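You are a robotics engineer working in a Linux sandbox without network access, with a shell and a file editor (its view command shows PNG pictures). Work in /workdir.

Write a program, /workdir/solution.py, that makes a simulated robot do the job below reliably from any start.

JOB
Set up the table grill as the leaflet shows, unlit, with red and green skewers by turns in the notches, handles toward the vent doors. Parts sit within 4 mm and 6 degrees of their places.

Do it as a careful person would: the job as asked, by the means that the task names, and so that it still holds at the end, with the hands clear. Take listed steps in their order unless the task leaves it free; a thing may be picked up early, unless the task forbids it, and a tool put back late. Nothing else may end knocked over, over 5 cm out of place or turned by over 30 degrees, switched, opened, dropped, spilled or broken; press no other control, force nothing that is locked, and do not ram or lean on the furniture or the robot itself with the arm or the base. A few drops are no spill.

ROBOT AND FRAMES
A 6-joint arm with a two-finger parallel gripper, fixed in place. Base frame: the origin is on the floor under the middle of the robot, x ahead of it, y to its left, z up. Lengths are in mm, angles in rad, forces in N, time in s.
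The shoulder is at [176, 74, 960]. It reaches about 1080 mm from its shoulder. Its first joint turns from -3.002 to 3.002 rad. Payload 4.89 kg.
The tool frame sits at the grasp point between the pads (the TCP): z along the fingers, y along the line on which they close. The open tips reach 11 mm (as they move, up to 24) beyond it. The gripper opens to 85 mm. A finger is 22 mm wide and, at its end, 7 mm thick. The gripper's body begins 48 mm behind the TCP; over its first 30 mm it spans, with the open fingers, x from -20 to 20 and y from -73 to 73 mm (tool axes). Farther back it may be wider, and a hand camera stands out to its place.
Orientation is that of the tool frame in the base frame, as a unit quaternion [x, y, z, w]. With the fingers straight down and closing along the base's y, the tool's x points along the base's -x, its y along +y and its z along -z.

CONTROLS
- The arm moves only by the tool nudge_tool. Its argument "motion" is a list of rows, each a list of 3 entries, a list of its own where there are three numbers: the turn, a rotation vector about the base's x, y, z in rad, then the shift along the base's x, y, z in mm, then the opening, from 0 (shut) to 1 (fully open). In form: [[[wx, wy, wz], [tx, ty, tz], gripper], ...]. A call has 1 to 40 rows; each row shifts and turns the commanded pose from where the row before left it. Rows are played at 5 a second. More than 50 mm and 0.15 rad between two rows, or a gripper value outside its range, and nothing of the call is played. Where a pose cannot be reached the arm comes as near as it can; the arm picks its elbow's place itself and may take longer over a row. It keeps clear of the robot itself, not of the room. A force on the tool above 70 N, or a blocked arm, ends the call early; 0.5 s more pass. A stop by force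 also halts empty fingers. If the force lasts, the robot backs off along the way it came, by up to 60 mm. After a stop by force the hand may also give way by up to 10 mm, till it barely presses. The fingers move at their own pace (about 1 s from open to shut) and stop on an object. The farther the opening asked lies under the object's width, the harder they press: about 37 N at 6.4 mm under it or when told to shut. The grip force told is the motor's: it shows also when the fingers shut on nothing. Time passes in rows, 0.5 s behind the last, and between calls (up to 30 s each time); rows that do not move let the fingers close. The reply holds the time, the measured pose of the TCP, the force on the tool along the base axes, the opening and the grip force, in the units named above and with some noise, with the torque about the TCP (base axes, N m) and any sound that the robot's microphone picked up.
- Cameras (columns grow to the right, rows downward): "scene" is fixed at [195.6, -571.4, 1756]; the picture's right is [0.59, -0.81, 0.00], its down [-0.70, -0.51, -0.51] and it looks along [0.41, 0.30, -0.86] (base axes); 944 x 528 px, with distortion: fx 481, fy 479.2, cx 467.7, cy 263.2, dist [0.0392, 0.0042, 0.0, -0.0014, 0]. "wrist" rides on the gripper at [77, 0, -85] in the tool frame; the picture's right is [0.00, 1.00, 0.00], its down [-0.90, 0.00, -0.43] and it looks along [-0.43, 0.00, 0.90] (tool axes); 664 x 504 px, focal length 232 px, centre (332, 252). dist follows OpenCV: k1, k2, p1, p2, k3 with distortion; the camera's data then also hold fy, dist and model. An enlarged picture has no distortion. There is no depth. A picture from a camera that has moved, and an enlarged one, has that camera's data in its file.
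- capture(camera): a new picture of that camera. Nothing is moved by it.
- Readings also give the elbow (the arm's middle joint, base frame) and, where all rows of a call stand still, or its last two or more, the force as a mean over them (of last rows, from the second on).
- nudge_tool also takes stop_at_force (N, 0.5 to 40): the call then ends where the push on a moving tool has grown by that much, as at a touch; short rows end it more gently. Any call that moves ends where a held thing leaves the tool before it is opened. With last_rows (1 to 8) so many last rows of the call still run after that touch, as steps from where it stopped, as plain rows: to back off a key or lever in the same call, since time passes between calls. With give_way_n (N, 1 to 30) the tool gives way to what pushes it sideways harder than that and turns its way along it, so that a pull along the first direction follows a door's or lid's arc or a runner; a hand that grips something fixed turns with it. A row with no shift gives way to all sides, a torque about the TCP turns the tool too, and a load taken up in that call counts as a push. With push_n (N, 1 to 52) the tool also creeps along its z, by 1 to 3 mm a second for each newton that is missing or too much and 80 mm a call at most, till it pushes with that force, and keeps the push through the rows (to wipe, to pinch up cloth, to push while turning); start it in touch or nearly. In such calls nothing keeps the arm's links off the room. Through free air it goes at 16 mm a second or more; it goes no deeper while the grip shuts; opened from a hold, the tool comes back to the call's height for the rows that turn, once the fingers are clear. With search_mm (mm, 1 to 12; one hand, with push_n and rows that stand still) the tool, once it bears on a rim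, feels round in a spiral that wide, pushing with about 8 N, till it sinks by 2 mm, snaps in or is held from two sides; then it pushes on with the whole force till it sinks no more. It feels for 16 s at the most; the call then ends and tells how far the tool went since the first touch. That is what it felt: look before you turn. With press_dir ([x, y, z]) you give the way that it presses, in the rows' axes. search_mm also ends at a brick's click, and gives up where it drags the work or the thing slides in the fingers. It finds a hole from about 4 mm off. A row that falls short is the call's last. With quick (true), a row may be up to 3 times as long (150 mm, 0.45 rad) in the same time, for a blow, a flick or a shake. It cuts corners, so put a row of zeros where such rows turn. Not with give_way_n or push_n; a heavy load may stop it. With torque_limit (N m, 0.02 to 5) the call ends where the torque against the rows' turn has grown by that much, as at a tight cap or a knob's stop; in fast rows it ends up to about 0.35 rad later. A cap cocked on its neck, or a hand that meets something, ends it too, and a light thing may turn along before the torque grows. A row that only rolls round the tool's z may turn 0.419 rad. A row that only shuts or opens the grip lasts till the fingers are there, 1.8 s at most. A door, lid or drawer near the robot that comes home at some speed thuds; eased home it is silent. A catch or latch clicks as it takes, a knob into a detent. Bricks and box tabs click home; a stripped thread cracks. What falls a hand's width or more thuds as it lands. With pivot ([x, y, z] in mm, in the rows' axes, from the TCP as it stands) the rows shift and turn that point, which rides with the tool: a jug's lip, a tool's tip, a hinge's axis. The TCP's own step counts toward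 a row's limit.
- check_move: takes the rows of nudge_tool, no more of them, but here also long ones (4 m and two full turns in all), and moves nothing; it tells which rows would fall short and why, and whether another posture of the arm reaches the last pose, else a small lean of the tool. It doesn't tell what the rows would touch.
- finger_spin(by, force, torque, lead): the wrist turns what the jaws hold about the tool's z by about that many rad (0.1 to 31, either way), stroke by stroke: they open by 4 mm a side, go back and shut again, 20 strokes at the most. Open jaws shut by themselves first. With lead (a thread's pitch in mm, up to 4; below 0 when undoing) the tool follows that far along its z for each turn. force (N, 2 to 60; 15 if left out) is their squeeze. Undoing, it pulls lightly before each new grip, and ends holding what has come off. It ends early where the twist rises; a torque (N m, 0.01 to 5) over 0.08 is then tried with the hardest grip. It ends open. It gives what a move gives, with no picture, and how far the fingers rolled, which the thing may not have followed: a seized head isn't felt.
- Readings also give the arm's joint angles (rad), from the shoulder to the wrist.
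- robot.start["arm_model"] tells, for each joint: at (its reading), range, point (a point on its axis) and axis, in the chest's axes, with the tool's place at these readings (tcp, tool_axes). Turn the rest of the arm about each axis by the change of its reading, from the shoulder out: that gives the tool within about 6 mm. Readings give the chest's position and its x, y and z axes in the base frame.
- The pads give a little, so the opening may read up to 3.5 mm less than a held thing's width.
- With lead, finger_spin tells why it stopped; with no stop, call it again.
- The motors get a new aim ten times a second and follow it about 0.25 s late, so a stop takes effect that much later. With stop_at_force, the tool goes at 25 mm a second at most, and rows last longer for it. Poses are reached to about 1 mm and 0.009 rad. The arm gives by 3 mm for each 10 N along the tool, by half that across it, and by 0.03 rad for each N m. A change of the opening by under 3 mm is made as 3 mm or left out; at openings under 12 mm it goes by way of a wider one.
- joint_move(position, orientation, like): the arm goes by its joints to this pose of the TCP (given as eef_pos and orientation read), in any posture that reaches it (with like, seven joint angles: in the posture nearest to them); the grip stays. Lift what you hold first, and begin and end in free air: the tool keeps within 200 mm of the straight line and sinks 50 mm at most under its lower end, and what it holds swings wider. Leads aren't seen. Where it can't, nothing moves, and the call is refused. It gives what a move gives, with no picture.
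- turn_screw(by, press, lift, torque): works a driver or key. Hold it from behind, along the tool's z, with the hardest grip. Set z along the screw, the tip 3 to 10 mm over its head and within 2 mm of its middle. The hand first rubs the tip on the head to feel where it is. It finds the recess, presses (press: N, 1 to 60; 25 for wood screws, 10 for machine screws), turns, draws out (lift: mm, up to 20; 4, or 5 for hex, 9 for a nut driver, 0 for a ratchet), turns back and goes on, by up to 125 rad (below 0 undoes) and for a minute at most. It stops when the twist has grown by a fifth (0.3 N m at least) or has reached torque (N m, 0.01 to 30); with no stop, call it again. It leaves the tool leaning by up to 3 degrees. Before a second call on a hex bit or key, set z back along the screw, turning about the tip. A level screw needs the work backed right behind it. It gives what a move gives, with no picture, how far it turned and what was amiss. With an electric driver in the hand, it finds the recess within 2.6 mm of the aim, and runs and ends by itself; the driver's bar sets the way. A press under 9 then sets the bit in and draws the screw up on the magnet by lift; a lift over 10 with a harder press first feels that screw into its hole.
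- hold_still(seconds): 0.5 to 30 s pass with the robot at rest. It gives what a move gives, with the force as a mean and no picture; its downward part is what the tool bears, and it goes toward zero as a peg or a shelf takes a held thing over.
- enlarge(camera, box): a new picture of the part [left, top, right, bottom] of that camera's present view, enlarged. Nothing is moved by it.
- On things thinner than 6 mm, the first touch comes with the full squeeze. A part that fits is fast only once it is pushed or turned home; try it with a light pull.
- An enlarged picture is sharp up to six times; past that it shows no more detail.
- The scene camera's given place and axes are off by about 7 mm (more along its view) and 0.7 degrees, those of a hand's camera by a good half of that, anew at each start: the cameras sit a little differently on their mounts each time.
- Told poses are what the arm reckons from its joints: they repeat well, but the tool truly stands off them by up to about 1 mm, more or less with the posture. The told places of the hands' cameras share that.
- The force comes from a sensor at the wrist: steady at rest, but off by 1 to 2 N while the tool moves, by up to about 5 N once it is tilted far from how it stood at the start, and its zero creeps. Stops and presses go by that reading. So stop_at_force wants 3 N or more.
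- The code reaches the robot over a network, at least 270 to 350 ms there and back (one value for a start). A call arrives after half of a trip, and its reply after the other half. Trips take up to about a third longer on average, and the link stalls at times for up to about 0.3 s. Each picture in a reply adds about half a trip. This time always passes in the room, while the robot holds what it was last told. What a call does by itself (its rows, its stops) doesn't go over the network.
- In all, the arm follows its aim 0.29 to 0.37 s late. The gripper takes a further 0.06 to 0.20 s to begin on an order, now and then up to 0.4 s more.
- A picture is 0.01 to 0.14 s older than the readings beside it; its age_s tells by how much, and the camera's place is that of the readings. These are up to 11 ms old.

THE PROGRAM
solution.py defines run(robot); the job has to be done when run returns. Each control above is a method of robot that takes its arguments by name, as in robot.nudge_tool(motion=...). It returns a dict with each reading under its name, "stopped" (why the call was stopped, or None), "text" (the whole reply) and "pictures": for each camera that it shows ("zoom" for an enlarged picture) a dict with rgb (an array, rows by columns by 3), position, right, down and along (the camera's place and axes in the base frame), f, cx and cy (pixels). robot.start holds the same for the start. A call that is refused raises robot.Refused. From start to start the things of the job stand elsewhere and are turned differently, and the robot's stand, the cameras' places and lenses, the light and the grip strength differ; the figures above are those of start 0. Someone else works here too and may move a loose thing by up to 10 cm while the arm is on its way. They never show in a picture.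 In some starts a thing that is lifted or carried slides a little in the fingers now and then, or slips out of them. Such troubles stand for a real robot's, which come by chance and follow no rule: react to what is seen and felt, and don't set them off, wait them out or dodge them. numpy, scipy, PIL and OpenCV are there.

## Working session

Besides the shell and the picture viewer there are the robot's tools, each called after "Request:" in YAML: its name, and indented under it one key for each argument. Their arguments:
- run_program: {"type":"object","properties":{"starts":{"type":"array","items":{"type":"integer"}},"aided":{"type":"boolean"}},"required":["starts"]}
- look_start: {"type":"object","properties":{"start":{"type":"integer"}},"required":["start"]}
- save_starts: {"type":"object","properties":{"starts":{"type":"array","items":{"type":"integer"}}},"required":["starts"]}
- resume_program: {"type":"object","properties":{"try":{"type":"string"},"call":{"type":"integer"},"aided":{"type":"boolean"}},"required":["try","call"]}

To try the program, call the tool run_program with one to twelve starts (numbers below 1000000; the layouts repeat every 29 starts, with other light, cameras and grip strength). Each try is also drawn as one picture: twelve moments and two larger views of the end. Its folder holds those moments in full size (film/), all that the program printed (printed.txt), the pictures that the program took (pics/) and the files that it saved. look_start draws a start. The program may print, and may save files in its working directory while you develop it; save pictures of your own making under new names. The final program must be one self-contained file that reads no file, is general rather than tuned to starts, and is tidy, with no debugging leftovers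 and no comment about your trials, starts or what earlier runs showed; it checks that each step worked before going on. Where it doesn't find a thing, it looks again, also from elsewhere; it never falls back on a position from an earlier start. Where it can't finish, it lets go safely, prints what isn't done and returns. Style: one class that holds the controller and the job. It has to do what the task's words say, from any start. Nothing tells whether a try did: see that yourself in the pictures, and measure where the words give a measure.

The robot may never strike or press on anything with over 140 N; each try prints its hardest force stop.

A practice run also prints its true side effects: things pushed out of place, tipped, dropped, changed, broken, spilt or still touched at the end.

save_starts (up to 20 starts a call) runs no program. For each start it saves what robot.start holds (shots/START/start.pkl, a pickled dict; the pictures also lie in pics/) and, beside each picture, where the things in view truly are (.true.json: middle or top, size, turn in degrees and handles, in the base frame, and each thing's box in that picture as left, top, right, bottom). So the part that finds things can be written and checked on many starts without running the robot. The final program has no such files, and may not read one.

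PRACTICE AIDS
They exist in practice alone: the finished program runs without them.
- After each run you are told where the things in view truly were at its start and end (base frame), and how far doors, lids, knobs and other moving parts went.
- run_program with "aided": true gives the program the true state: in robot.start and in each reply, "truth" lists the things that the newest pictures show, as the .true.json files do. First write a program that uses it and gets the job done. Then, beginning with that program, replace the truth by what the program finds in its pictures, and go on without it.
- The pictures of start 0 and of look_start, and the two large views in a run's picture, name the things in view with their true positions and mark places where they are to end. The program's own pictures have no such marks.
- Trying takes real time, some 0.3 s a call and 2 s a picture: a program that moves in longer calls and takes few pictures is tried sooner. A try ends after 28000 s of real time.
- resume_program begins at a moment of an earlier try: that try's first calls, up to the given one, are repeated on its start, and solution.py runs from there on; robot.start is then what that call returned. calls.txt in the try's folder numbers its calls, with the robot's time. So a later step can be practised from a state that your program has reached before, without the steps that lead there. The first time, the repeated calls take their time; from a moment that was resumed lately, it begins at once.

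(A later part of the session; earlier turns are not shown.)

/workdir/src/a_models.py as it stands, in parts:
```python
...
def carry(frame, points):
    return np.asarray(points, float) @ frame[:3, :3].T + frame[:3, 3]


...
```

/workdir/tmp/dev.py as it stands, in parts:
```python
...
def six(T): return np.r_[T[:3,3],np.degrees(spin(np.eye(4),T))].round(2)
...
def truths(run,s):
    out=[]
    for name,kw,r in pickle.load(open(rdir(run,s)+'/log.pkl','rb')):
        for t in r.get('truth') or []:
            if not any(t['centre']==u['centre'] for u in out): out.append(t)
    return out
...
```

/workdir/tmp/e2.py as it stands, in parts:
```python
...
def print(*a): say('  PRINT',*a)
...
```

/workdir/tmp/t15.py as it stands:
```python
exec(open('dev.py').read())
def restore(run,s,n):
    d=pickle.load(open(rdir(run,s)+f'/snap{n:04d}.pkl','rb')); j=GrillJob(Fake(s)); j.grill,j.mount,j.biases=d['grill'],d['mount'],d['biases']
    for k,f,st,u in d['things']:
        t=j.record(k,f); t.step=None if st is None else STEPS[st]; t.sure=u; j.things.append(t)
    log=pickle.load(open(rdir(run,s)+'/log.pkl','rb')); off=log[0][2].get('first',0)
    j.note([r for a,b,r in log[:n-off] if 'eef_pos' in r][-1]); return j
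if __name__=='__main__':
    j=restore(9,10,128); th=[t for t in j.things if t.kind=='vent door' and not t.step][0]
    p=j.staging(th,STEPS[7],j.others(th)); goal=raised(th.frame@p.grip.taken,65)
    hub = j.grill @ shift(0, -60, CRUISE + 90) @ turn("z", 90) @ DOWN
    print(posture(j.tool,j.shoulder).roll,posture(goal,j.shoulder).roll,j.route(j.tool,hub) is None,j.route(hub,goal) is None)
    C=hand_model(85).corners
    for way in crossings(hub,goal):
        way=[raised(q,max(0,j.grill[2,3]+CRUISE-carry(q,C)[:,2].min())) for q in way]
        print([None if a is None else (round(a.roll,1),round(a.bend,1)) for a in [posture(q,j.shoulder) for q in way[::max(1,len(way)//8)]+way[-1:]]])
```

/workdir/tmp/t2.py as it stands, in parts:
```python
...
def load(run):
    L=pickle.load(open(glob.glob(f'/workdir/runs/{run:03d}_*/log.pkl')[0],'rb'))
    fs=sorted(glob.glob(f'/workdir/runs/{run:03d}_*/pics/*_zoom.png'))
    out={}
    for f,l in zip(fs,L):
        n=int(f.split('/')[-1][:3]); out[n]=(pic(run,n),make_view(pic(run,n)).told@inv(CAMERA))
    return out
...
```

```bash
cd /workdir && python3 - <<'E'
import pickle,glob,collections
K=collections.Counter()
for f in sorted(glob.glob('runs/0[123]*/log.pkl')):
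    L=pickle.load(open(f,'rb')); n=0; ex=None
    for i,(a,kw,r) in enumerate(L):
        for k in r: K[k]+=1
        ks=[k for k in r if 'reach' in k]
        if ks: n+=1; ex=ex or (i+1,len(kw['motion']),r[ks[0]][:110],r['stopped'])
    if n: print(f,n,ex)
print(K)
E
grep -n "log \[\|plan\|SETB" runs/031_start28/dev.txt | sed -n 1,22p | cut -c1-170
```

```text
runs/021_start67/log.pkl 13 (219, 4, 'row 3 (row 3: joint 3 at its end (1 is at the shoulder); short by 2.0 mm and 0.087 rad)', None)
runs/024_start98/log.pkl 2 (414, 18, "row 14 (row 14: the arm would meet the robot's body; short by 3.0 mm and 0.07 rad)", None)
runs/028_start28/log.pkl 16 (158, 19, "row 16 (row 16: the arm would meet the robot's body; short by 38.0 mm and 0.122 rad)", None)
runs/031_start57/log.pkl 19 (159, 20, "row 17 (row 17: the arm would meet the robot's body; short by 36.0 mm and 0.122 rad)", None)
Counter({'stopped': 29575, 'text': 29575, 'truth': 28981, 'clock': 22248, 'eef_pos': 22248, 'orientation': 22248, 'contact_force': 22248, 'ft_torque': 22248, 'gripper_width': 22248, 'gripper_force': 22248, 'joint angles': 22248, 'elbow': 22248, "joints allow a turn about the tool's z of": 22248, 'chest position': 22248, 'chest axes': 22248, 'mean force': 8704, 'taken': 357, '1.50 times; it has an f, cx and cy of its own': 355, '4.99 times; it has an f, cx and cy of its own': 225, '1.49 times; it has an f, cx and cy of its own': 189, '1.51 times; it has an f, cx and cy of its own': 124, '1.54 times; it has an f, cx and cy of its own': 118, '1.79 times; it has an f, cx and cy of its own': 116, '1.48 times; it has an f, cx and cy of its own': 116, '1.97 times; it has an f, cx and cy of its own': 111, '1.63 times; it has an f, cx and cy of its own': 111, '1.55 times; it has an f, cx and cy of its own':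 106, '2.17 times; it has an f, cx and cy of its own': 98, '1.96 times; it has an f, cx and cy of its own': 93, '1.62 times; it has an f, cx and cy of its own': 93, '1.64 times; it has an f, cx and cy of its own': 93, '1.52 times; it has an f, cx and cy of its own': 91, '1.74 times; it has an f, cx and cy of its own': 90, '2.16 times; it has an f, cx and cy of its own': 89, 'stopped in row 15': 78, '1.47 times; it has an f, cx and cy of its own': 78, '2.11 times; it has an f, cx and cy of its own': 76, '1.76 times; it has an f, cx and cy of its own': 74, '2.18 times; it has an f, cx and cy of its own': 73, '1.78 times; it has an f, cx and cy of its own': 73, 'stopped in row 10': 72, '1.73 times; it has an f, cx and cy of its own': 70, '2.15 times; it has an f, cx and cy of its own': 67, '1.16 times; it has an f, cx and cy of its own': 66, '1.61 times; it has an f, cx and cy of its own': 66, 'stopped in row 7': 66, '2.10 times; it has an f, cx and cy of its own': 64, '1.17 times; it has an f, cx and cy of its own': 61, '2.14 times; it has an f, cx and cy of its own': 59, '2.72 times; it has an f, cx and cy of its own': 59, '1.59 times; it has an f, cx and cy of its own': 58, '2.09 times; it has an f, cx and cy of its own': 57, '1.65 times; it has an f, cx and cy of its own': 57, '1.12 times; it has an f, cx and cy of its own': 57, '2.74 times; it has an f, cx and cy of its own': 57, '1.42 times; it has an f, cx and cy of its own': 57, '1.75 times; it has an f, cx and cy of its own': 53, '1.60 times; it has an f, cx and cy of its own': 52, '2.77 times; it has an f, cx and cy of its own': 51, 'out of reach, approached as far as the arm can': 50, 'stopped in row 18': 49, '2.07 times; it has an f, cx and cy of its own': 48, '2.21 times; it has an f, cx and cy of its own': 48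, '2.19 times; it has an f, cx and cy of its own': 47, '1.77 times; it has an f, cx and cy of its own': 46, '2.71 times; it has an f, cx and cy of its own': 46, '1.56 times; it has an f, cx and cy of its own': 44, '1.53 times; it has an f, cx and cy of its own': 42, '1.22 times; it has an f, cx and cy of its own': 42, '1.18 times; it has an f, cx and cy of its own': 42, '1.11 times; it has an f, cx and cy of its own': 42, '2.20 times; it has an f, cx and cy of its own': 41, '1.19 times; it has an f, cx and cy of its own': 41, '1.15 times; it has an f, cx and cy of its own': 41, '1.81 times; it has an f, cx and cy of its own': 41, '1.66 times; it has an f, cx and cy of its own': 40, '2.68 times; it has an f, cx and cy of its own': 40, '1.57 times; it has an f, cx and cy of its own': 39, '2.08 times; it has an f, cx and cy of its own': 38, '1.71 times; it has an f, cx and cy of its own': 38, '1.43 times; it has an f, cx and cy of its own': 38, '2.75 times; it has an f, cx and cy of its own': 37, 'stopped in row 20': 36, '1.72 times; it has an f, cx and cy of its own': 36, '1.21 times; it has an f, cx and cy of its own': 35, '2.24 times; it has an f, cx and cy of its own': 35, '1.26 times; it has an f, cx and cy of its own': 35, 'stopped in row 2': 35, '2.78 times; it has an f, cx and cy of its own': 34, '2.70 times; it has an f, cx and cy of its own': 34, '2.67 times; it has an f, cx and cy of its own': 34, '1.20 times; it has an f, cx and cy of its own': 33, '3.82 times; it has an f, cx and cy of its own': 33, '1.40 times; it has an f, cx and cy of its own': 32, '1.58 times; it has an f, cx and cy of its own': 32, '2.33 times; it has an f, cx and cy of its own': 32, '1.69 times; it has an f, cx and cy of its own': 31, 'stopped in row 12': 31, '1.80 times; it has an f, cx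 and cy of its own': 31, '2.06 times; it has an f, cx and cy of its own': 31, '1.13 times; it has an f, cx and cy of its own': 30, '1.29 times; it has an f, cx and cy of its own': 30, '2.13 times; it has an f, cx and cy of its own': 29, '1.67 times; it has an f, cx and cy of its own': 29, '1.70 times; it has an f, cx and cy of its own': 28, '2.73 times; it has an f, cx and cy of its own': 28, '2.12 times; it has an f, cx and cy of its own': 28, '1.44 times; it has an f, cx and cy of its own': 28, '1.41 times; it has an f, cx and cy of its own': 28, '3.91 times; it has an f, cx and cy of its own': 27, '1.46 times; it has an f, cx and cy of its own': 27, '1.98 times; it has an f, cx and cy of its own': 27, '1.30 times; it has an f, cx and cy of its own': 27, '1.27 times; it has an f, cx and cy of its own': 25, '1.24 times; it has an f, cx and cy of its own': 25, '2.22 times; it has an f, cx and cy of its own': 25, 'stopped in row 24': 25, '2.83 times; it has an f, cx and cy of its own': 25, '2.04 times; it has an f, cx and cy of its own': 25, '3.88 times; it has an f, cx and cy of its own': 25, '2.80 times; it has an f, cx and cy of its own': 24, '1.28 times; it has an f, cx and cy of its own': 23, 'stopped in row 8': 23, '2.39 times; it has an f, cx and cy of its own': 23, '1.23 times; it has an f, cx and cy of its own': 23, '2.25 times; it has an f, cx and cy of its own': 22, '2.37 times; it has an f, cx and cy of its own': 22, '2.81 times; it has an f, cx and cy of its own': 21, '2.36 times; it has an f, cx and cy of its own': 21, '2.64 times; it has an f, cx and cy of its own': 21, '2.23 times; it has an f, cx and cy of its own': 20, '1.95 times; it has an f, cx and cy of its own': 20, '1.38 times; it has an f, cx and cy of its own': 20, '2.05 times; it has an f, cx and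 cy of its own': 20, '1.25 times; it has an f, cx and cy of its own': 20, 'stopped in row 6': 20, '1.83 times; it has an f, cx and cy of its own': 19, 'stopped in row 25': 19, '1.34 times; it has an f, cx and cy of its own': 19, '2.65 times; it has an f, cx and cy of its own': 19, '2.38 times; it has an f, cx and cy of its own': 19, '4.00 times; it has an f, cx and cy of its own': 19, '2.32 times; it has an f, cx and cy of its own': 19, '2.02 times; it has an f, cx and cy of its own': 19, '2.31 times; it has an f, cx and cy of its own': 19, 'stopped in row 9': 18, '2.79 times; it has an f, cx and cy of its own': 18, '2.82 times; it has an f, cx and cy of its own': 18, '3.79 times; it has an f, cx and cy of its own': 18, '2.01 times; it has an f, cx and cy of its own': 18, '3.85 times; it has an f, cx and cy of its own': 18, 'stopped in row 16': 17, '4.07 times; it has an f, cx and cy of its own': 17, '1.32 times; it has an f, cx and cy of its own': 17, '1.82 times; it has an f, cx and cy of its own': 17, '3.84 times; it has an f, cx and cy of its own': 17, '1.37 times; it has an f, cx and cy of its own': 16, 'stopped in row 5': 16, '1.14 times; it has an f, cx and cy of its own': 16, 'stopped in row 4': 15, '3.97 times; it has an f, cx and cy of its own': 15, '2.86 times; it has an f, cx and cy of its own': 15, '2.85 times; it has an f, cx and cy of its own': 15, '1.35 times; it has an f, cx and cy of its own': 15, '4.46 times; it has an f, cx and cy of its own': 14, '2.41 times; it has an f, cx and cy of its own': 14, '2.69 times; it has an f, cx and cy of its own': 14, '4.34 times; it has an f, cx and cy of its own': 14, '1.45 times; it has an f, cx and cy of its own': 13, '1.36 times; it has an f, cx and cy of its own': 13, '1.87 times; it has an f, cx and cy of its own':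 13, 'stopped in row 13': 13, '1.68 times; it has an f, cx and cy of its own': 13, '2.42 times; it has an f, cx and cy of its own': 13, '2.34 times; it has an f, cx and cy of its own': 13, 'stopped in row 17': 12, '1.85 times; it has an f, cx and cy of its own': 12, '2.35 times; it has an f, cx and cy of its own': 12, '4.03 times; it has an f, cx and cy of its own': 12, '3.93 times; it has an f, cx and cy of its own': 11, '4.31 times; it has an f, cx and cy of its own': 11, '5.03 times; it has an f, cx and cy of its own': 11, '2.43 times; it has an f, cx and cy of its own': 11, '2.00 times; it has an f, cx and cy of its own': 11, '2.03 times; it has an f, cx and cy of its own': 11, '1.31 times; it has an f, cx and cy of its own': 11, '1.33 times; it has an f, cx and cy of its own': 10, '3.94 times; it has an f, cx and cy of its own': 10, '4.88 times; it has an f, cx and cy of its own': 10, '2.27 times; it has an f, cx and cy of its own': 10, '4.42 times; it has an f, cx and cy of its own': 10, '2.61 times; it has an f, cx and cy of its own': 10, '4.26 times; it has an f, cx and cy of its own': 9, '3.86 times; it has an f, cx and cy of its own': 9, '1.91 times; it has an f, cx and cy of its own': 8, '2.84 times; it has an f, cx and cy of its own': 8, '3.95 times; it has an f, cx and cy of its own': 8, '1.84 times; it has an f, cx and cy of its own': 8, '1.90 times; it has an f, cx and cy of its own': 8, '1.93 times; it has an f, cx and cy of its own': 8, '3.98 times; it has an f, cx and cy of its own': 8, '4.94 times; it has an f, cx and cy of its own': 8, '4.38 times; it has an f, cx and cy of its own': 8, '1.99 times; it has an f, cx and cy of its own': 8, '2.57 times; it has an f, cx and cy of its own': 8, '2.29 times; it has an f, cx and cy of its own': 8, '1.89 times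; it has an f, cx and cy of its own': 8, '3.77 times; it has an f, cx and cy of its own': 8, 'would fall short': 8, '1.39 times; it has an f, cx and cy of its own': 7, '4.10 times; it has an f, cx and cy of its own': 7, 'stopped in row 14': 7, '2.66 times; it has an f, cx and cy of its own': 7, '4.54 times; it has an f, cx and cy of its own': 7, '2.45 times; it has an f, cx and cy of its own': 7, '4.85 times; it has an f, cx and cy of its own': 7, '1.92 times; it has an f, cx and cy of its own': 7, '2.88 times; it has an f, cx and cy of its own': 6, '4.58 times; it has an f, cx and cy of its own': 6, '2.44 times; it has an f, cx and cy of its own': 6, '2.30 times; it has an f, cx and cy of its own': 6, '4.67 times; it has an f, cx and cy of its own': 6, '1.88 times; it has an f, cx and cy of its own': 6, '4.71 times; it has an f, cx and cy of its own': 6, '2.60 times; it has an f, cx and cy of its own': 6, 'heard': 6, '3.76 times; it has an f, cx and cy of its own': 6, '2.90 times; it has an f, cx and cy of its own': 5, '2.56 times; it has an f, cx and cy of its own': 5, '4.20 times; it has an f, cx and cy of its own': 5, '4.74 times; it has an f, cx and cy of its own': 5, '4.40 times; it has an f, cx and cy of its own': 5, '2.48 times; it has an f, cx and cy of its own': 5, '2.26 times; it has an f, cx and cy of its own': 5, '4.96 times; it has an f, cx and cy of its own': 5, '2.59 times; it has an f, cx and cy of its own': 5, '4.17 times; it has an f, cx and cy of its own': 5, '4.24 times; it has an f, cx and cy of its own': 5, '1.86 times; it has an f, cx and cy of its own': 5, '1.94 times; it has an f, cx and cy of its own': 4, '2.87 times; it has an f, cx and cy of its own': 4, '4.52 times; it has an f, cx and cy of its own': 4, '4.49 times; it has an f, cx and cy of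 its own': 4, '3.36 times; it has an f, cx and cy of its own': 4, '3.32 times; it has an f, cx and cy of its own': 4, '4.23 times; it has an f, cx and cy of its own': 4, '3.35 times; it has an f, cx and cy of its own': 4, '4.89 times; it has an f, cx and cy of its own': 4, '2.58 times; it has an f, cx and cy of its own': 4, '3.23 times; it has an f, cx and cy of its own': 4, '3.75 times; it has an f, cx and cy of its own': 4, '3.29 times; it has an f, cx and cy of its own': 3, '4.76 times; it has an f, cx and cy of its own': 3, '2.28 times; it has an f, cx and cy of its own': 3, '4.61 times; it has an f, cx and cy of its own': 3, '3.42 times; it has an f, cx and cy of its own': 3, '4.27 times; it has an f, cx and cy of its own': 3, '4.05 times; it has an f, cx and cy of its own': 3, '2.62 times; it has an f, cx and cy of its own': 3, '4.62 times; it has an f, cx and cy of its own': 3, '3.34 times; it has an f, cx and cy of its own': 3, 'stopped in row 3': 3, '4.28 times; it has an f, cx and cy of its own': 3, '2.55 times; it has an f, cx and cy of its own': 3, '4.18 times; it has an f, cx and cy of its own': 3, '4.80 times; it has an f, cx and cy of its own': 3, '4.37 times; it has an f, cx and cy of its own': 3, '2.47 times; it has an f, cx and cy of its own': 3, '4.35 times; it has an f, cx and cy of its own': 3, '3.38 times; it has an f, cx and cy of its own': 2, '2.91 times; it has an f, cx and cy of its own': 2, '3.24 times; it has an f, cx and cy of its own': 2, '3.45 times; it has an f, cx and cy of its own': 2, 'stopped in row 11': 2, '2.52 times; it has an f, cx and cy of its own': 2, '3.21 times; it has an f, cx and cy of its own': 2, '3.25 times; it has an f, cx and cy of its own': 2, '3.07 times; it has an f, cx and cy of its own': 2, '2.95 times; it has an f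, cx and cy of its own': 2, '3.41 times; it has an f, cx and cy of its own': 2, '2.76 times; it has an f, cx and cy of its own': 2, '4.50 times; it has an f, cx and cy of its own': 2, 'stopped in row 1': 2, '2.63 times; it has an f, cx and cy of its own': 2, '3.26 times; it has an f, cx and cy of its own': 2, '3.27 times; it has an f, cx and cy of its own': 2, '4.92 times; it has an f, cx and cy of its own': 2, '2.46 times; it has an f, cx and cy of its own': 2, '2.40 times; it has an f, cx and cy of its own': 2, '3.73 times; it has an f, cx and cy of its own': 1, '2.89 times; it has an f, cx and cy of its own': 1, '2.94 times; it has an f, cx and cy of its own': 1, '2.53 times; it has an f, cx and cy of its own': 1, '4.15 times; it has an f, cx and cy of its own': 1, '3.53 times; it has an f, cx and cy of its own': 1, '3.19 times; it has an f, cx and cy of its own': 1, '3.63 times; it has an f, cx and cy of its own': 1, '4.55 times; it has an f, cx and cy of its own': 1, '3.30 times; it has an f, cx and cy of its own': 1, '3.03 times; it has an f, cx and cy of its own': 1, '2.93 times; it has an f, cx and cy of its own': 1, '3.48 times; it has an f, cx and cy of its own': 1, '4.43 times; it has an f, cx and cy of its own': 1, '3.57 times; it has an f, cx and cy of its own': 1, '4.68 times; it has an f, cx and cy of its own': 1, '4.64 times; it has an f, cx and cy of its own': 1, '2.54 times; it has an f, cx and cy of its own': 1, '3.65 times; it has an f, cx and cy of its own': 1, 'stopped in row 22': 1, '3.09 times; it has an f, cx and cy of its own': 1, '4.78 times; it has an f, cx and cy of its own': 1, '3.67 times; it has an f, cx and cy of its own': 1, 'stopped in row 37': 1, '4.12 times; it has an f, cx and cy of its own': 1, '2.49 times; it has an f, cx and cy of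 its own': 1, '3.12 times; it has an f, cx and cy of its own': 1, '3.00 times; it has an f, cx and cy of its own': 1, '2.98 times; it has an f, cx and cy of its own': 1})
4:[24 t50]  plan c3.5 w12 lean 30/30 roll -0.6/0.5 in 7.0 out 5.0@22 lift 0 at [-422.13   37.2     0.  ]
11:[44 t108]  plan c2.9 w40 lean 3/0 roll -1.2/0.4 in 10.0 out 5.0@50 lift 0 at [ -0.33  -0.65 109.18]
21:[68 t154]  plan c2.0 w12 lean 0/0 roll -0.9/0.4 in 7.1 out 5.0@22 lift 0 at [-240.03   24.41    0.  ]
30:[94 t202] INSTALL log [-58.   20.3]
31:[94 t202]  plan c6.4 w31 lean 0/0 roll 0.1/-1.1 in 6.3 out 2.0@32 lift 11 at [ 200.27 -134.21   13.4 ]
38:[115 t246] INSTALL log [58.  20.3]
39:[115 t246]  plan c6.5 w31 lean 0/0 roll -0.0/-1.2 in 6.3 out 2.0@32 lift 11 at [ 264.24 -134.02   13.4 ]
46:[140 t296] INSTALL log [-58.  -20.3]
47:[140 t296]  plan c6.7 w31 lean 0/0 roll -0.2/-1.0 in 6.3 out 2.0@32 lift 11 at [ 328.53 -134.22   13.4 ]
54:[161 t342] INSTALL log [ 58.  -20.3]
55:[161 t342]  plan c6.0 w80 lean 20/20 roll 1.4/0.1 in 4.0 out 5.0@85 lift 0 at [ 392.69 -134.12   13.4 ]
60:[177 t380] INSTALL log [ 58.  -20.3]
62:[181 t389]  plan c6.7 w31 lean 0/0 roll -1.4/-1.2 in 6.2 out 2.0@32 lift 11 at [-239.76   69.28   13.4 ]
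76:[214 t468]  plan c3.3 w56 lean 29/67 roll -0.7/0.0 in 6.7 out 5.0@66 lift 0 at [-442.99 -213.35   -4.77]
83:[234 t532]  plan c2.1 w16 lean 56/36 roll 0.0/0.7 in 6.2 out 5.0@26 lift 0 at [ 240.31 -150.95    1.89]
93:[259 t580]  plan c3.9 w54 lean 50/70 roll 0.9/0.0 in 10.0 out 5.0@64 lift 0 at [-279.58 -166.23   22.63]
100:[279 t636]  plan c3.4 w16 lean 15/15 roll 1.8/0.1 in 7.8 out 5.0@26 lift 0 at [ 266.73 -106.22    1.77]
107:[301 t689]  plan c4.0 w16 lean 32/59 roll 0.1/-2.8 in 5.1 out 5.0@26 lift 0 at [-253.36   92.46    1.31]
117:[328 t742]  plan c4.7 w12 lean 14/0 roll -1.0/-1.2 in 4.4 out 3.8@22 lift 0 at [  -0.07 -128.8    -0.  ]
127:[352 t788]  plan c2.7 w12 lean 0/0 roll -1.0/-1.1 in 10.0 out 3.8@22 lift 0 at [  -0.25 -167.65   -0.  ]
137:[372 t825]  plan c1.6 w46 lean 0/0 roll -0.1/0.1 in 10.0 out 5.0@56 lift 0 at [-215.56 -162.08   -0.  ]
147:[398 t871]  plan c2.0 w9 lean 0/0 roll 0.1/0.6 in 6.1 out 5.0@19 lift 0 at [223.3   59.11  10.  ]
```

```bash
cd /workdir && grep -n "skewer" -A0 runs/031_start54/dev.txt | head -20 | cut -c1-150; awk '/INSTALL red skewer/{c++} c>=1 && c<=4' runs/031_start54/dev.txt | cut -c1-190 | head -48; grep -h "slipped" runs/0[12]*/dev.txt runs/03*/dev.txt | grep SETBACK | awk '{print $5,$6}' | sort | uniq -c; ls runs/0[12]*/dev.txt runs/03*/dev.txt | wc -l; grep -l "slipped" runs/0[12]*/dev.txt runs/03*/dev.txt | tr '\n' ' ' | sed 's/runs.//g;s/.dev.txt//g'
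```

```text
122:[340 t668] INSTALL red skewer [-95.   0.]
--
127:[350 t688]    SETBACK the red skewer slipped out of the fingers
128:  PRINT Setback: the red skewer slipped out of the fingers
129:[350 t688] INSTALL red skewer [-95.   0.]
--
138:[395 t778]  seated red skewer 1 True 0.69 [ 0.2   1.05  0.03 -0.02  0.   -0.85]
139:[395 t778] INSTALL green skewer [-57.   0.]
--
145:[419 t818]  seated green skewer 1 True 0.68 [-0.34  1.62  0.03 -0.01  0.   -0.66]
146:[419 t818] INSTALL red skewer [-19.   0.]
--
152:[449 t893]    SETBACK found no way to take the red skewer
153:  PRINT Setback: found no way to take the red skewer
154:[449 t893] INSTALL red skewer [-19.   0.]
--
158:[461 t927]    SETBACK found no way to take the red skewer
159:  PRINT Setback: found no way to take the red skewer
160:[461 t927] INSTALL red skewer [-19.   0.]
--
[340 t668] INSTALL red skewer [-95.   0.]
[340 t668]  plan c2.0 w9 lean 0/0 roll 0.0/0.6 in 6.1 out 5.0@19 lift 0 at [223.07  58.89  10.  ]
[342 t672]  approach 0.82 [ 0.07  0.55 -0.36 -0.5   0.18  0.1 ]
[349 t685]  picked width 8.8 cmd 7.6 N 2.9
    [350] stopped: stopped in row 11: the held thing left the tool; the commanded pose is now the measured one [-0.2, -1.0, 0.2] [0.12, -0.04, 0.0]
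[350 t688]    SETBACK the red skewer slipped out of the fingers
  PRINT Setback: the red skewer slipped out of the fingers
[350 t688] INSTALL red skewer [-95.   0.]
[361 t707]  stock green:0.75 green:0.75 red s:0.72 green:0.72 red s:0.58
[367 t724]  search_grill []
[373 t740]  search_grill []
[373 t740]  plan c2.0 w9 lean 0/0 roll -0.1/0.6 in 6.1 out 5.0@19 lift 0 at [271.08  58.83  10.  ]
[375 t746]  approach 0.8 [ 0.11  0.59 -0.36 -0.43  0.11  0.11]
[382 t758]  picked width 8.5 cmd 7.6 N 16.0
[385 t763]  grill 0.7 [-0.03  0.09 -0.15 -0.03]
[390 t771]  lower False 18.3 went [ -0.3   0.6 -16.6] F [-1.4, -0.3, 3.2] thing [-95.56   0.87 115.26   0.42   0.18  -0.09]
[395 t778]  seated red skewer 1 True 0.69 [ 0.2   1.05  0.03 -0.02  0.   -0.85]
[395 t778] INSTALL green skewer [-57.   0.]
[395 t778]  plan c2.0 w9 lean 0/0 roll -0.2/0.5 in 6.1 out 5.0@19 lift 0 at [318.85  58.52  10.  ]
[397 t783]  approach 0.71 [ 0.35  0.54 -0.26 -0.47  0.06 -0.04]
[404 t796]  picked width 8.8 cmd 7.6 N 3.7
[407 t800]  grill 0.67 [-0.1  -0.   -0.14  0.02]
[414 t811]  lower False 19.5 went [ -0.2   0.1 -19.3] F [0.5, -0.4, 1.0] thing [-56.99   0.53 113.35   0.19  -0.17  -0.14]
[419 t818]  seated green skewer 1 True 0.68 [-0.34  1.62  0.03 -0.01  0.   -0.66]
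[419 t818] INSTALL red skewer [-19.   0.]
[429 t836]  stock green:0.75 green:0.73 red s:0.60
[435 t852]  search_grill []
[441 t868]  search_grill [(array([-57.31,   0.91, 115.69,  -0.3 ,   0.33,  -0.77]), np.float64(0.5))]
[445 t879]  locate [-57.6    0.3  114.97  -0.31   1.39  -0.59] 0.44
[449 t893]  locate [154.46  59.89  10.     0.     0.    -5.47] 0.66
[449 t893]    SETBACK found no way to take the red skewer
  PRINT Setback: found no way to take the red skewer
[449 t893] INSTALL red skewer [-19.   0.]
[453 t904]  locate [-57.84   0.47 114.27  -0.62   0.77  -0.48] 0.37
[457 t915]  locate [154.47  59.56  10.     0.     0.    -5.45] 0.68
[461 t927]  locate [154.56  59.33  10.     0.     0.    -5.45] 0.68
[461 t927]    SETBACK found no way to take the red skewer
  PRINT Setback: found no way to take the red skewer
      2 ash pan
      1 fire grate
      1 glaze pot
      2 green skewer
      6 log slipped
      5 rail slipped
      4 red skewer
      4 vent door
68
015_start18 017_start18 019_start6 019_start8 020_start31 020_start34 020_start38 020_start40 021_start67 022_start62 022_start68 022_start75 024_start94 025_start94 031_start54 
```

```bash
cd /workdir; grep -h "picked width 8\|picked width 9" runs/02[0-9]*/dev.txt runs/03*/dev.txt | awk '{print int($NF)}' | sort -n | uniq -c | tr '\n' ';'; echo; for f in $(grep -l "skewer slipped" runs/0[12]*/dev.txt runs/03*/dev.txt); do echo $f; grep -B4 "SETBACK the .* skewer slipped" $f | grep "picked\|stopped:" | cut -c1-100; done
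```

```text
      6 2;     31 3;     14 4;      9 5;      1 6;      4 12;     15 13;     10 14;      7 15;     14 16;      7 17;      8 18;     12 19;      4 20;      4 22;      4 23;      4 24;      2 25;      1 36;
runs/021_start67/dev.txt
[529 t1184]  picked width 8.9 cmd 7.6 N 22.0
    [530] stopped: stopped in row 9: the held thing left the tool; the commanded pose is now the mea
[573 t1269]  picked width 8.1 cmd 7.6 N 19.6
    [574] stopped: stopped in row 5: the held thing left the tool; the commanded pose is now the mea
[596 t1316]  picked width 7.8 cmd 7.0 N 22.1
    [597] stopped: stopped in row 5: the held thing left the tool; the commanded pose is now the mea
runs/022_start62/dev.txt
    [464] stopped: stopped in row 4: the held thing left the tool; the commanded pose is now the mea
runs/022_start68/dev.txt
[498 t1085]  picked width 8.7 cmd 7.6 N 13.1
    [499] stopped: stopped in row 9: the held thing left the tool; the commanded pose is now the mea
runs/031_start54/dev.txt
[349 t685]  picked width 8.8 cmd 7.6 N 2.9
    [350] stopped: stopped in row 11: the held thing left the tool; the commanded pose is now the me
```

```bash
cd /workdir/tmp && cat > t41.py <<'E'
exec(open("t26.py").read().rsplit("if __name__",1)[0])
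for n in (340,350,395,419,449):
    j=restore(31,54,n); print(n,[(t.kind[:3],six(inv(j.grill)@t.frame)[[0,1,2,5]].round().tolist()) for t in j.things if 'skewer' in t.kind])
for t in truths(31,54):
    if 'skewer' in t['name']: print(t['name'],carry(inv(j.grill),t['centre']).round(),t['yaw'],t['tilt'],t['size'])
E
OMP_NUM_THREADS=1 python3 t41.py; tail -22 dev.py
```

```text
340 [('red', [223.0, 59.0, 10.0, -0.0]), ('gre', [415.0, 58.0, 10.0, -0.0]), ('gre', [374.0, 90.0, 10.0, -5.0]), ('red', [175.0, 59.0, 10.0, 0.0]), ('gre', [319.0, 58.0, 10.0, 0.0]), ('red', [271.0, 59.0, 10.0, -0.0])]
350 [('gre', [415.0, 58.0, 10.0, -0.0]), ('gre', [374.0, 90.0, 10.0, -5.0]), ('red', [175.0, 59.0, 10.0, 0.0]), ('gre', [319.0, 58.0, 10.0, 0.0]), ('red', [271.0, 59.0, 10.0, -0.0])]
395 [('gre', [415.0, 58.0, 10.0, -0.0]), ('gre', [374.0, 91.0, 10.0, -5.0]), ('gre', [319.0, 59.0, 10.0, 0.0]), ('red', [155.0, 60.0, 10.0, -6.0]), ('red', [-95.0, 1.0, 115.0, -1.0])]
419 [('gre', [415.0, 58.0, 10.0, -0.0]), ('gre', [374.0, 91.0, 10.0, -5.0]), ('red', [155.0, 60.0, 10.0, -6.0]), ('red', [-95.0, 1.0, 115.0, -1.0]), ('gre', [-57.0, 2.0, 115.0, -1.0])]
449 [('red', [-95.0, 1.0, 115.0, -1.0]), ('gre', [-57.0, 2.0, 115.0, -1.0]), ('gre', [415.0, 58.0, 10.0, -0.0]), ('gre', [374.0, 90.0, 10.0, -5.0]), ('red', [-58.0, 0.0, 115.0, -1.0]), ('red', [154.0, 60.0, 10.0, -5.0])]
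tuna skewer [175.  38.   8.] -136.0 0 [21.0, 184.0, 20.0]
leek skewer [320.  38.   8.] -136.0 0 [21.0, 184.0, 20.0]
tuna skewer [224.  38.   8.] -136.0 0 [21.0, 184.0, 20.0]
leek skewer [373.  70.   8.] -141.0 0 [21.0, 184.0, 20.0]
tuna skewer [223.  37.  31.] -136.0 2 [21.0, 184.0, 20.0]
tuna skewer [153.  39.   8.] -142.0 0 [21.0, 184.0, 20.0]
tuna skewer [173. -42.  66.] 151.0 48 [21.0, 184.0, 20.0]
leek skewer [319.  39.  33.] -136.0 0 [21.0, 184.0, 20.0]
leek skewer [-57. -20. 143.] -136.0 1 [21.0, 184.0, 20.0]
leek skewer [-57. -21. 133.] -136.0 0 [21.0, 184.0, 20.0]
leek skewer [-57. -20. 130.] -136.0 0 [21.0, 184.0, 20.0]
leek skewer [-57. -21. 132.] -136.0 1 [21.0, 184.0, 20.0]
leek skewer [-57. -20. 131.] -136.0 1 [21.0, 184.0, 20.0]
leek skewer [-57. -21. 131.] -136.0 1 [21.0, 184.0, 20.0]
leek skewer [-57. -20. 131.] -136.0 1 [21.0, 184.0, 20.0]
leek skewer [-57. -20. 115.] -136.0 4 [21.0, 184.0, 20.0]
leek skewer [-57. -20. 114.] -137.0 1 [21.0, 184.0, 20.0]
tuna skewer [-95. -21. 114.] -137.0 0 [21.0, 184.0, 20.0]
leek skewer [416.  38.   8.] -136.0 0 [21.0, 184.0, 20.0]
def sheet(run,s,ns,cols=3,scale=1.0,out='/workdir/tmp/m.png'):
    mont([glob.glob(rdir(run,s)+f'/pics/{n:03d}_*.png')[0] for n in ns],out,cols,scale)
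exec(open('/workdir/src/c_job.py').read())
class Fake:
    def __init__(s,n): s.start=pickle.load(open(f'/workdir/shots/{n%29}/start.pkl','rb'))
def job(run,s):
    j=GrillJob(Fake(s)); j.grill,j.mount=pickle.load(open(rdir(run,s)+'/cal.pkl','rb')); j.things=[j.record('grill',j.grill)]; return j
NAMES={'charcoal log':'log','notched rail':'rail','tuna skewer':'red skewer','leek skewer':'green skewer'}
def truths(run,s):
    out=[]
    for name,kw,r in pickle.load(open(rdir(run,s)+'/log.pkl','rb')):
        for t in r.get('truth') or []:
            if not any(t['centre']==u['centre'] for u in out): out.append(t)
    return out
def versus(thing,T):
    c=carry(thing.frame,thing.shape.middle)
    ts=[t for t in T if NAMES.get(t['name'],t['name'])==thing.kind]
    if not ts: return None
    t=min(ts,key=lambda t:norm(c-t['centre'])); return c-t['centre'],slant(thing.frame[:3,2])-t['tilt']%(90 if thing.kind=='log' else 999)
from sh import callpics
def cpic(run,s,n):
    f=callpics(run,s)[n]; c=json.load(open(f[:-4]+'.json')); c['rgb']=cv2.imread(f)[...,::-1]; return c
```

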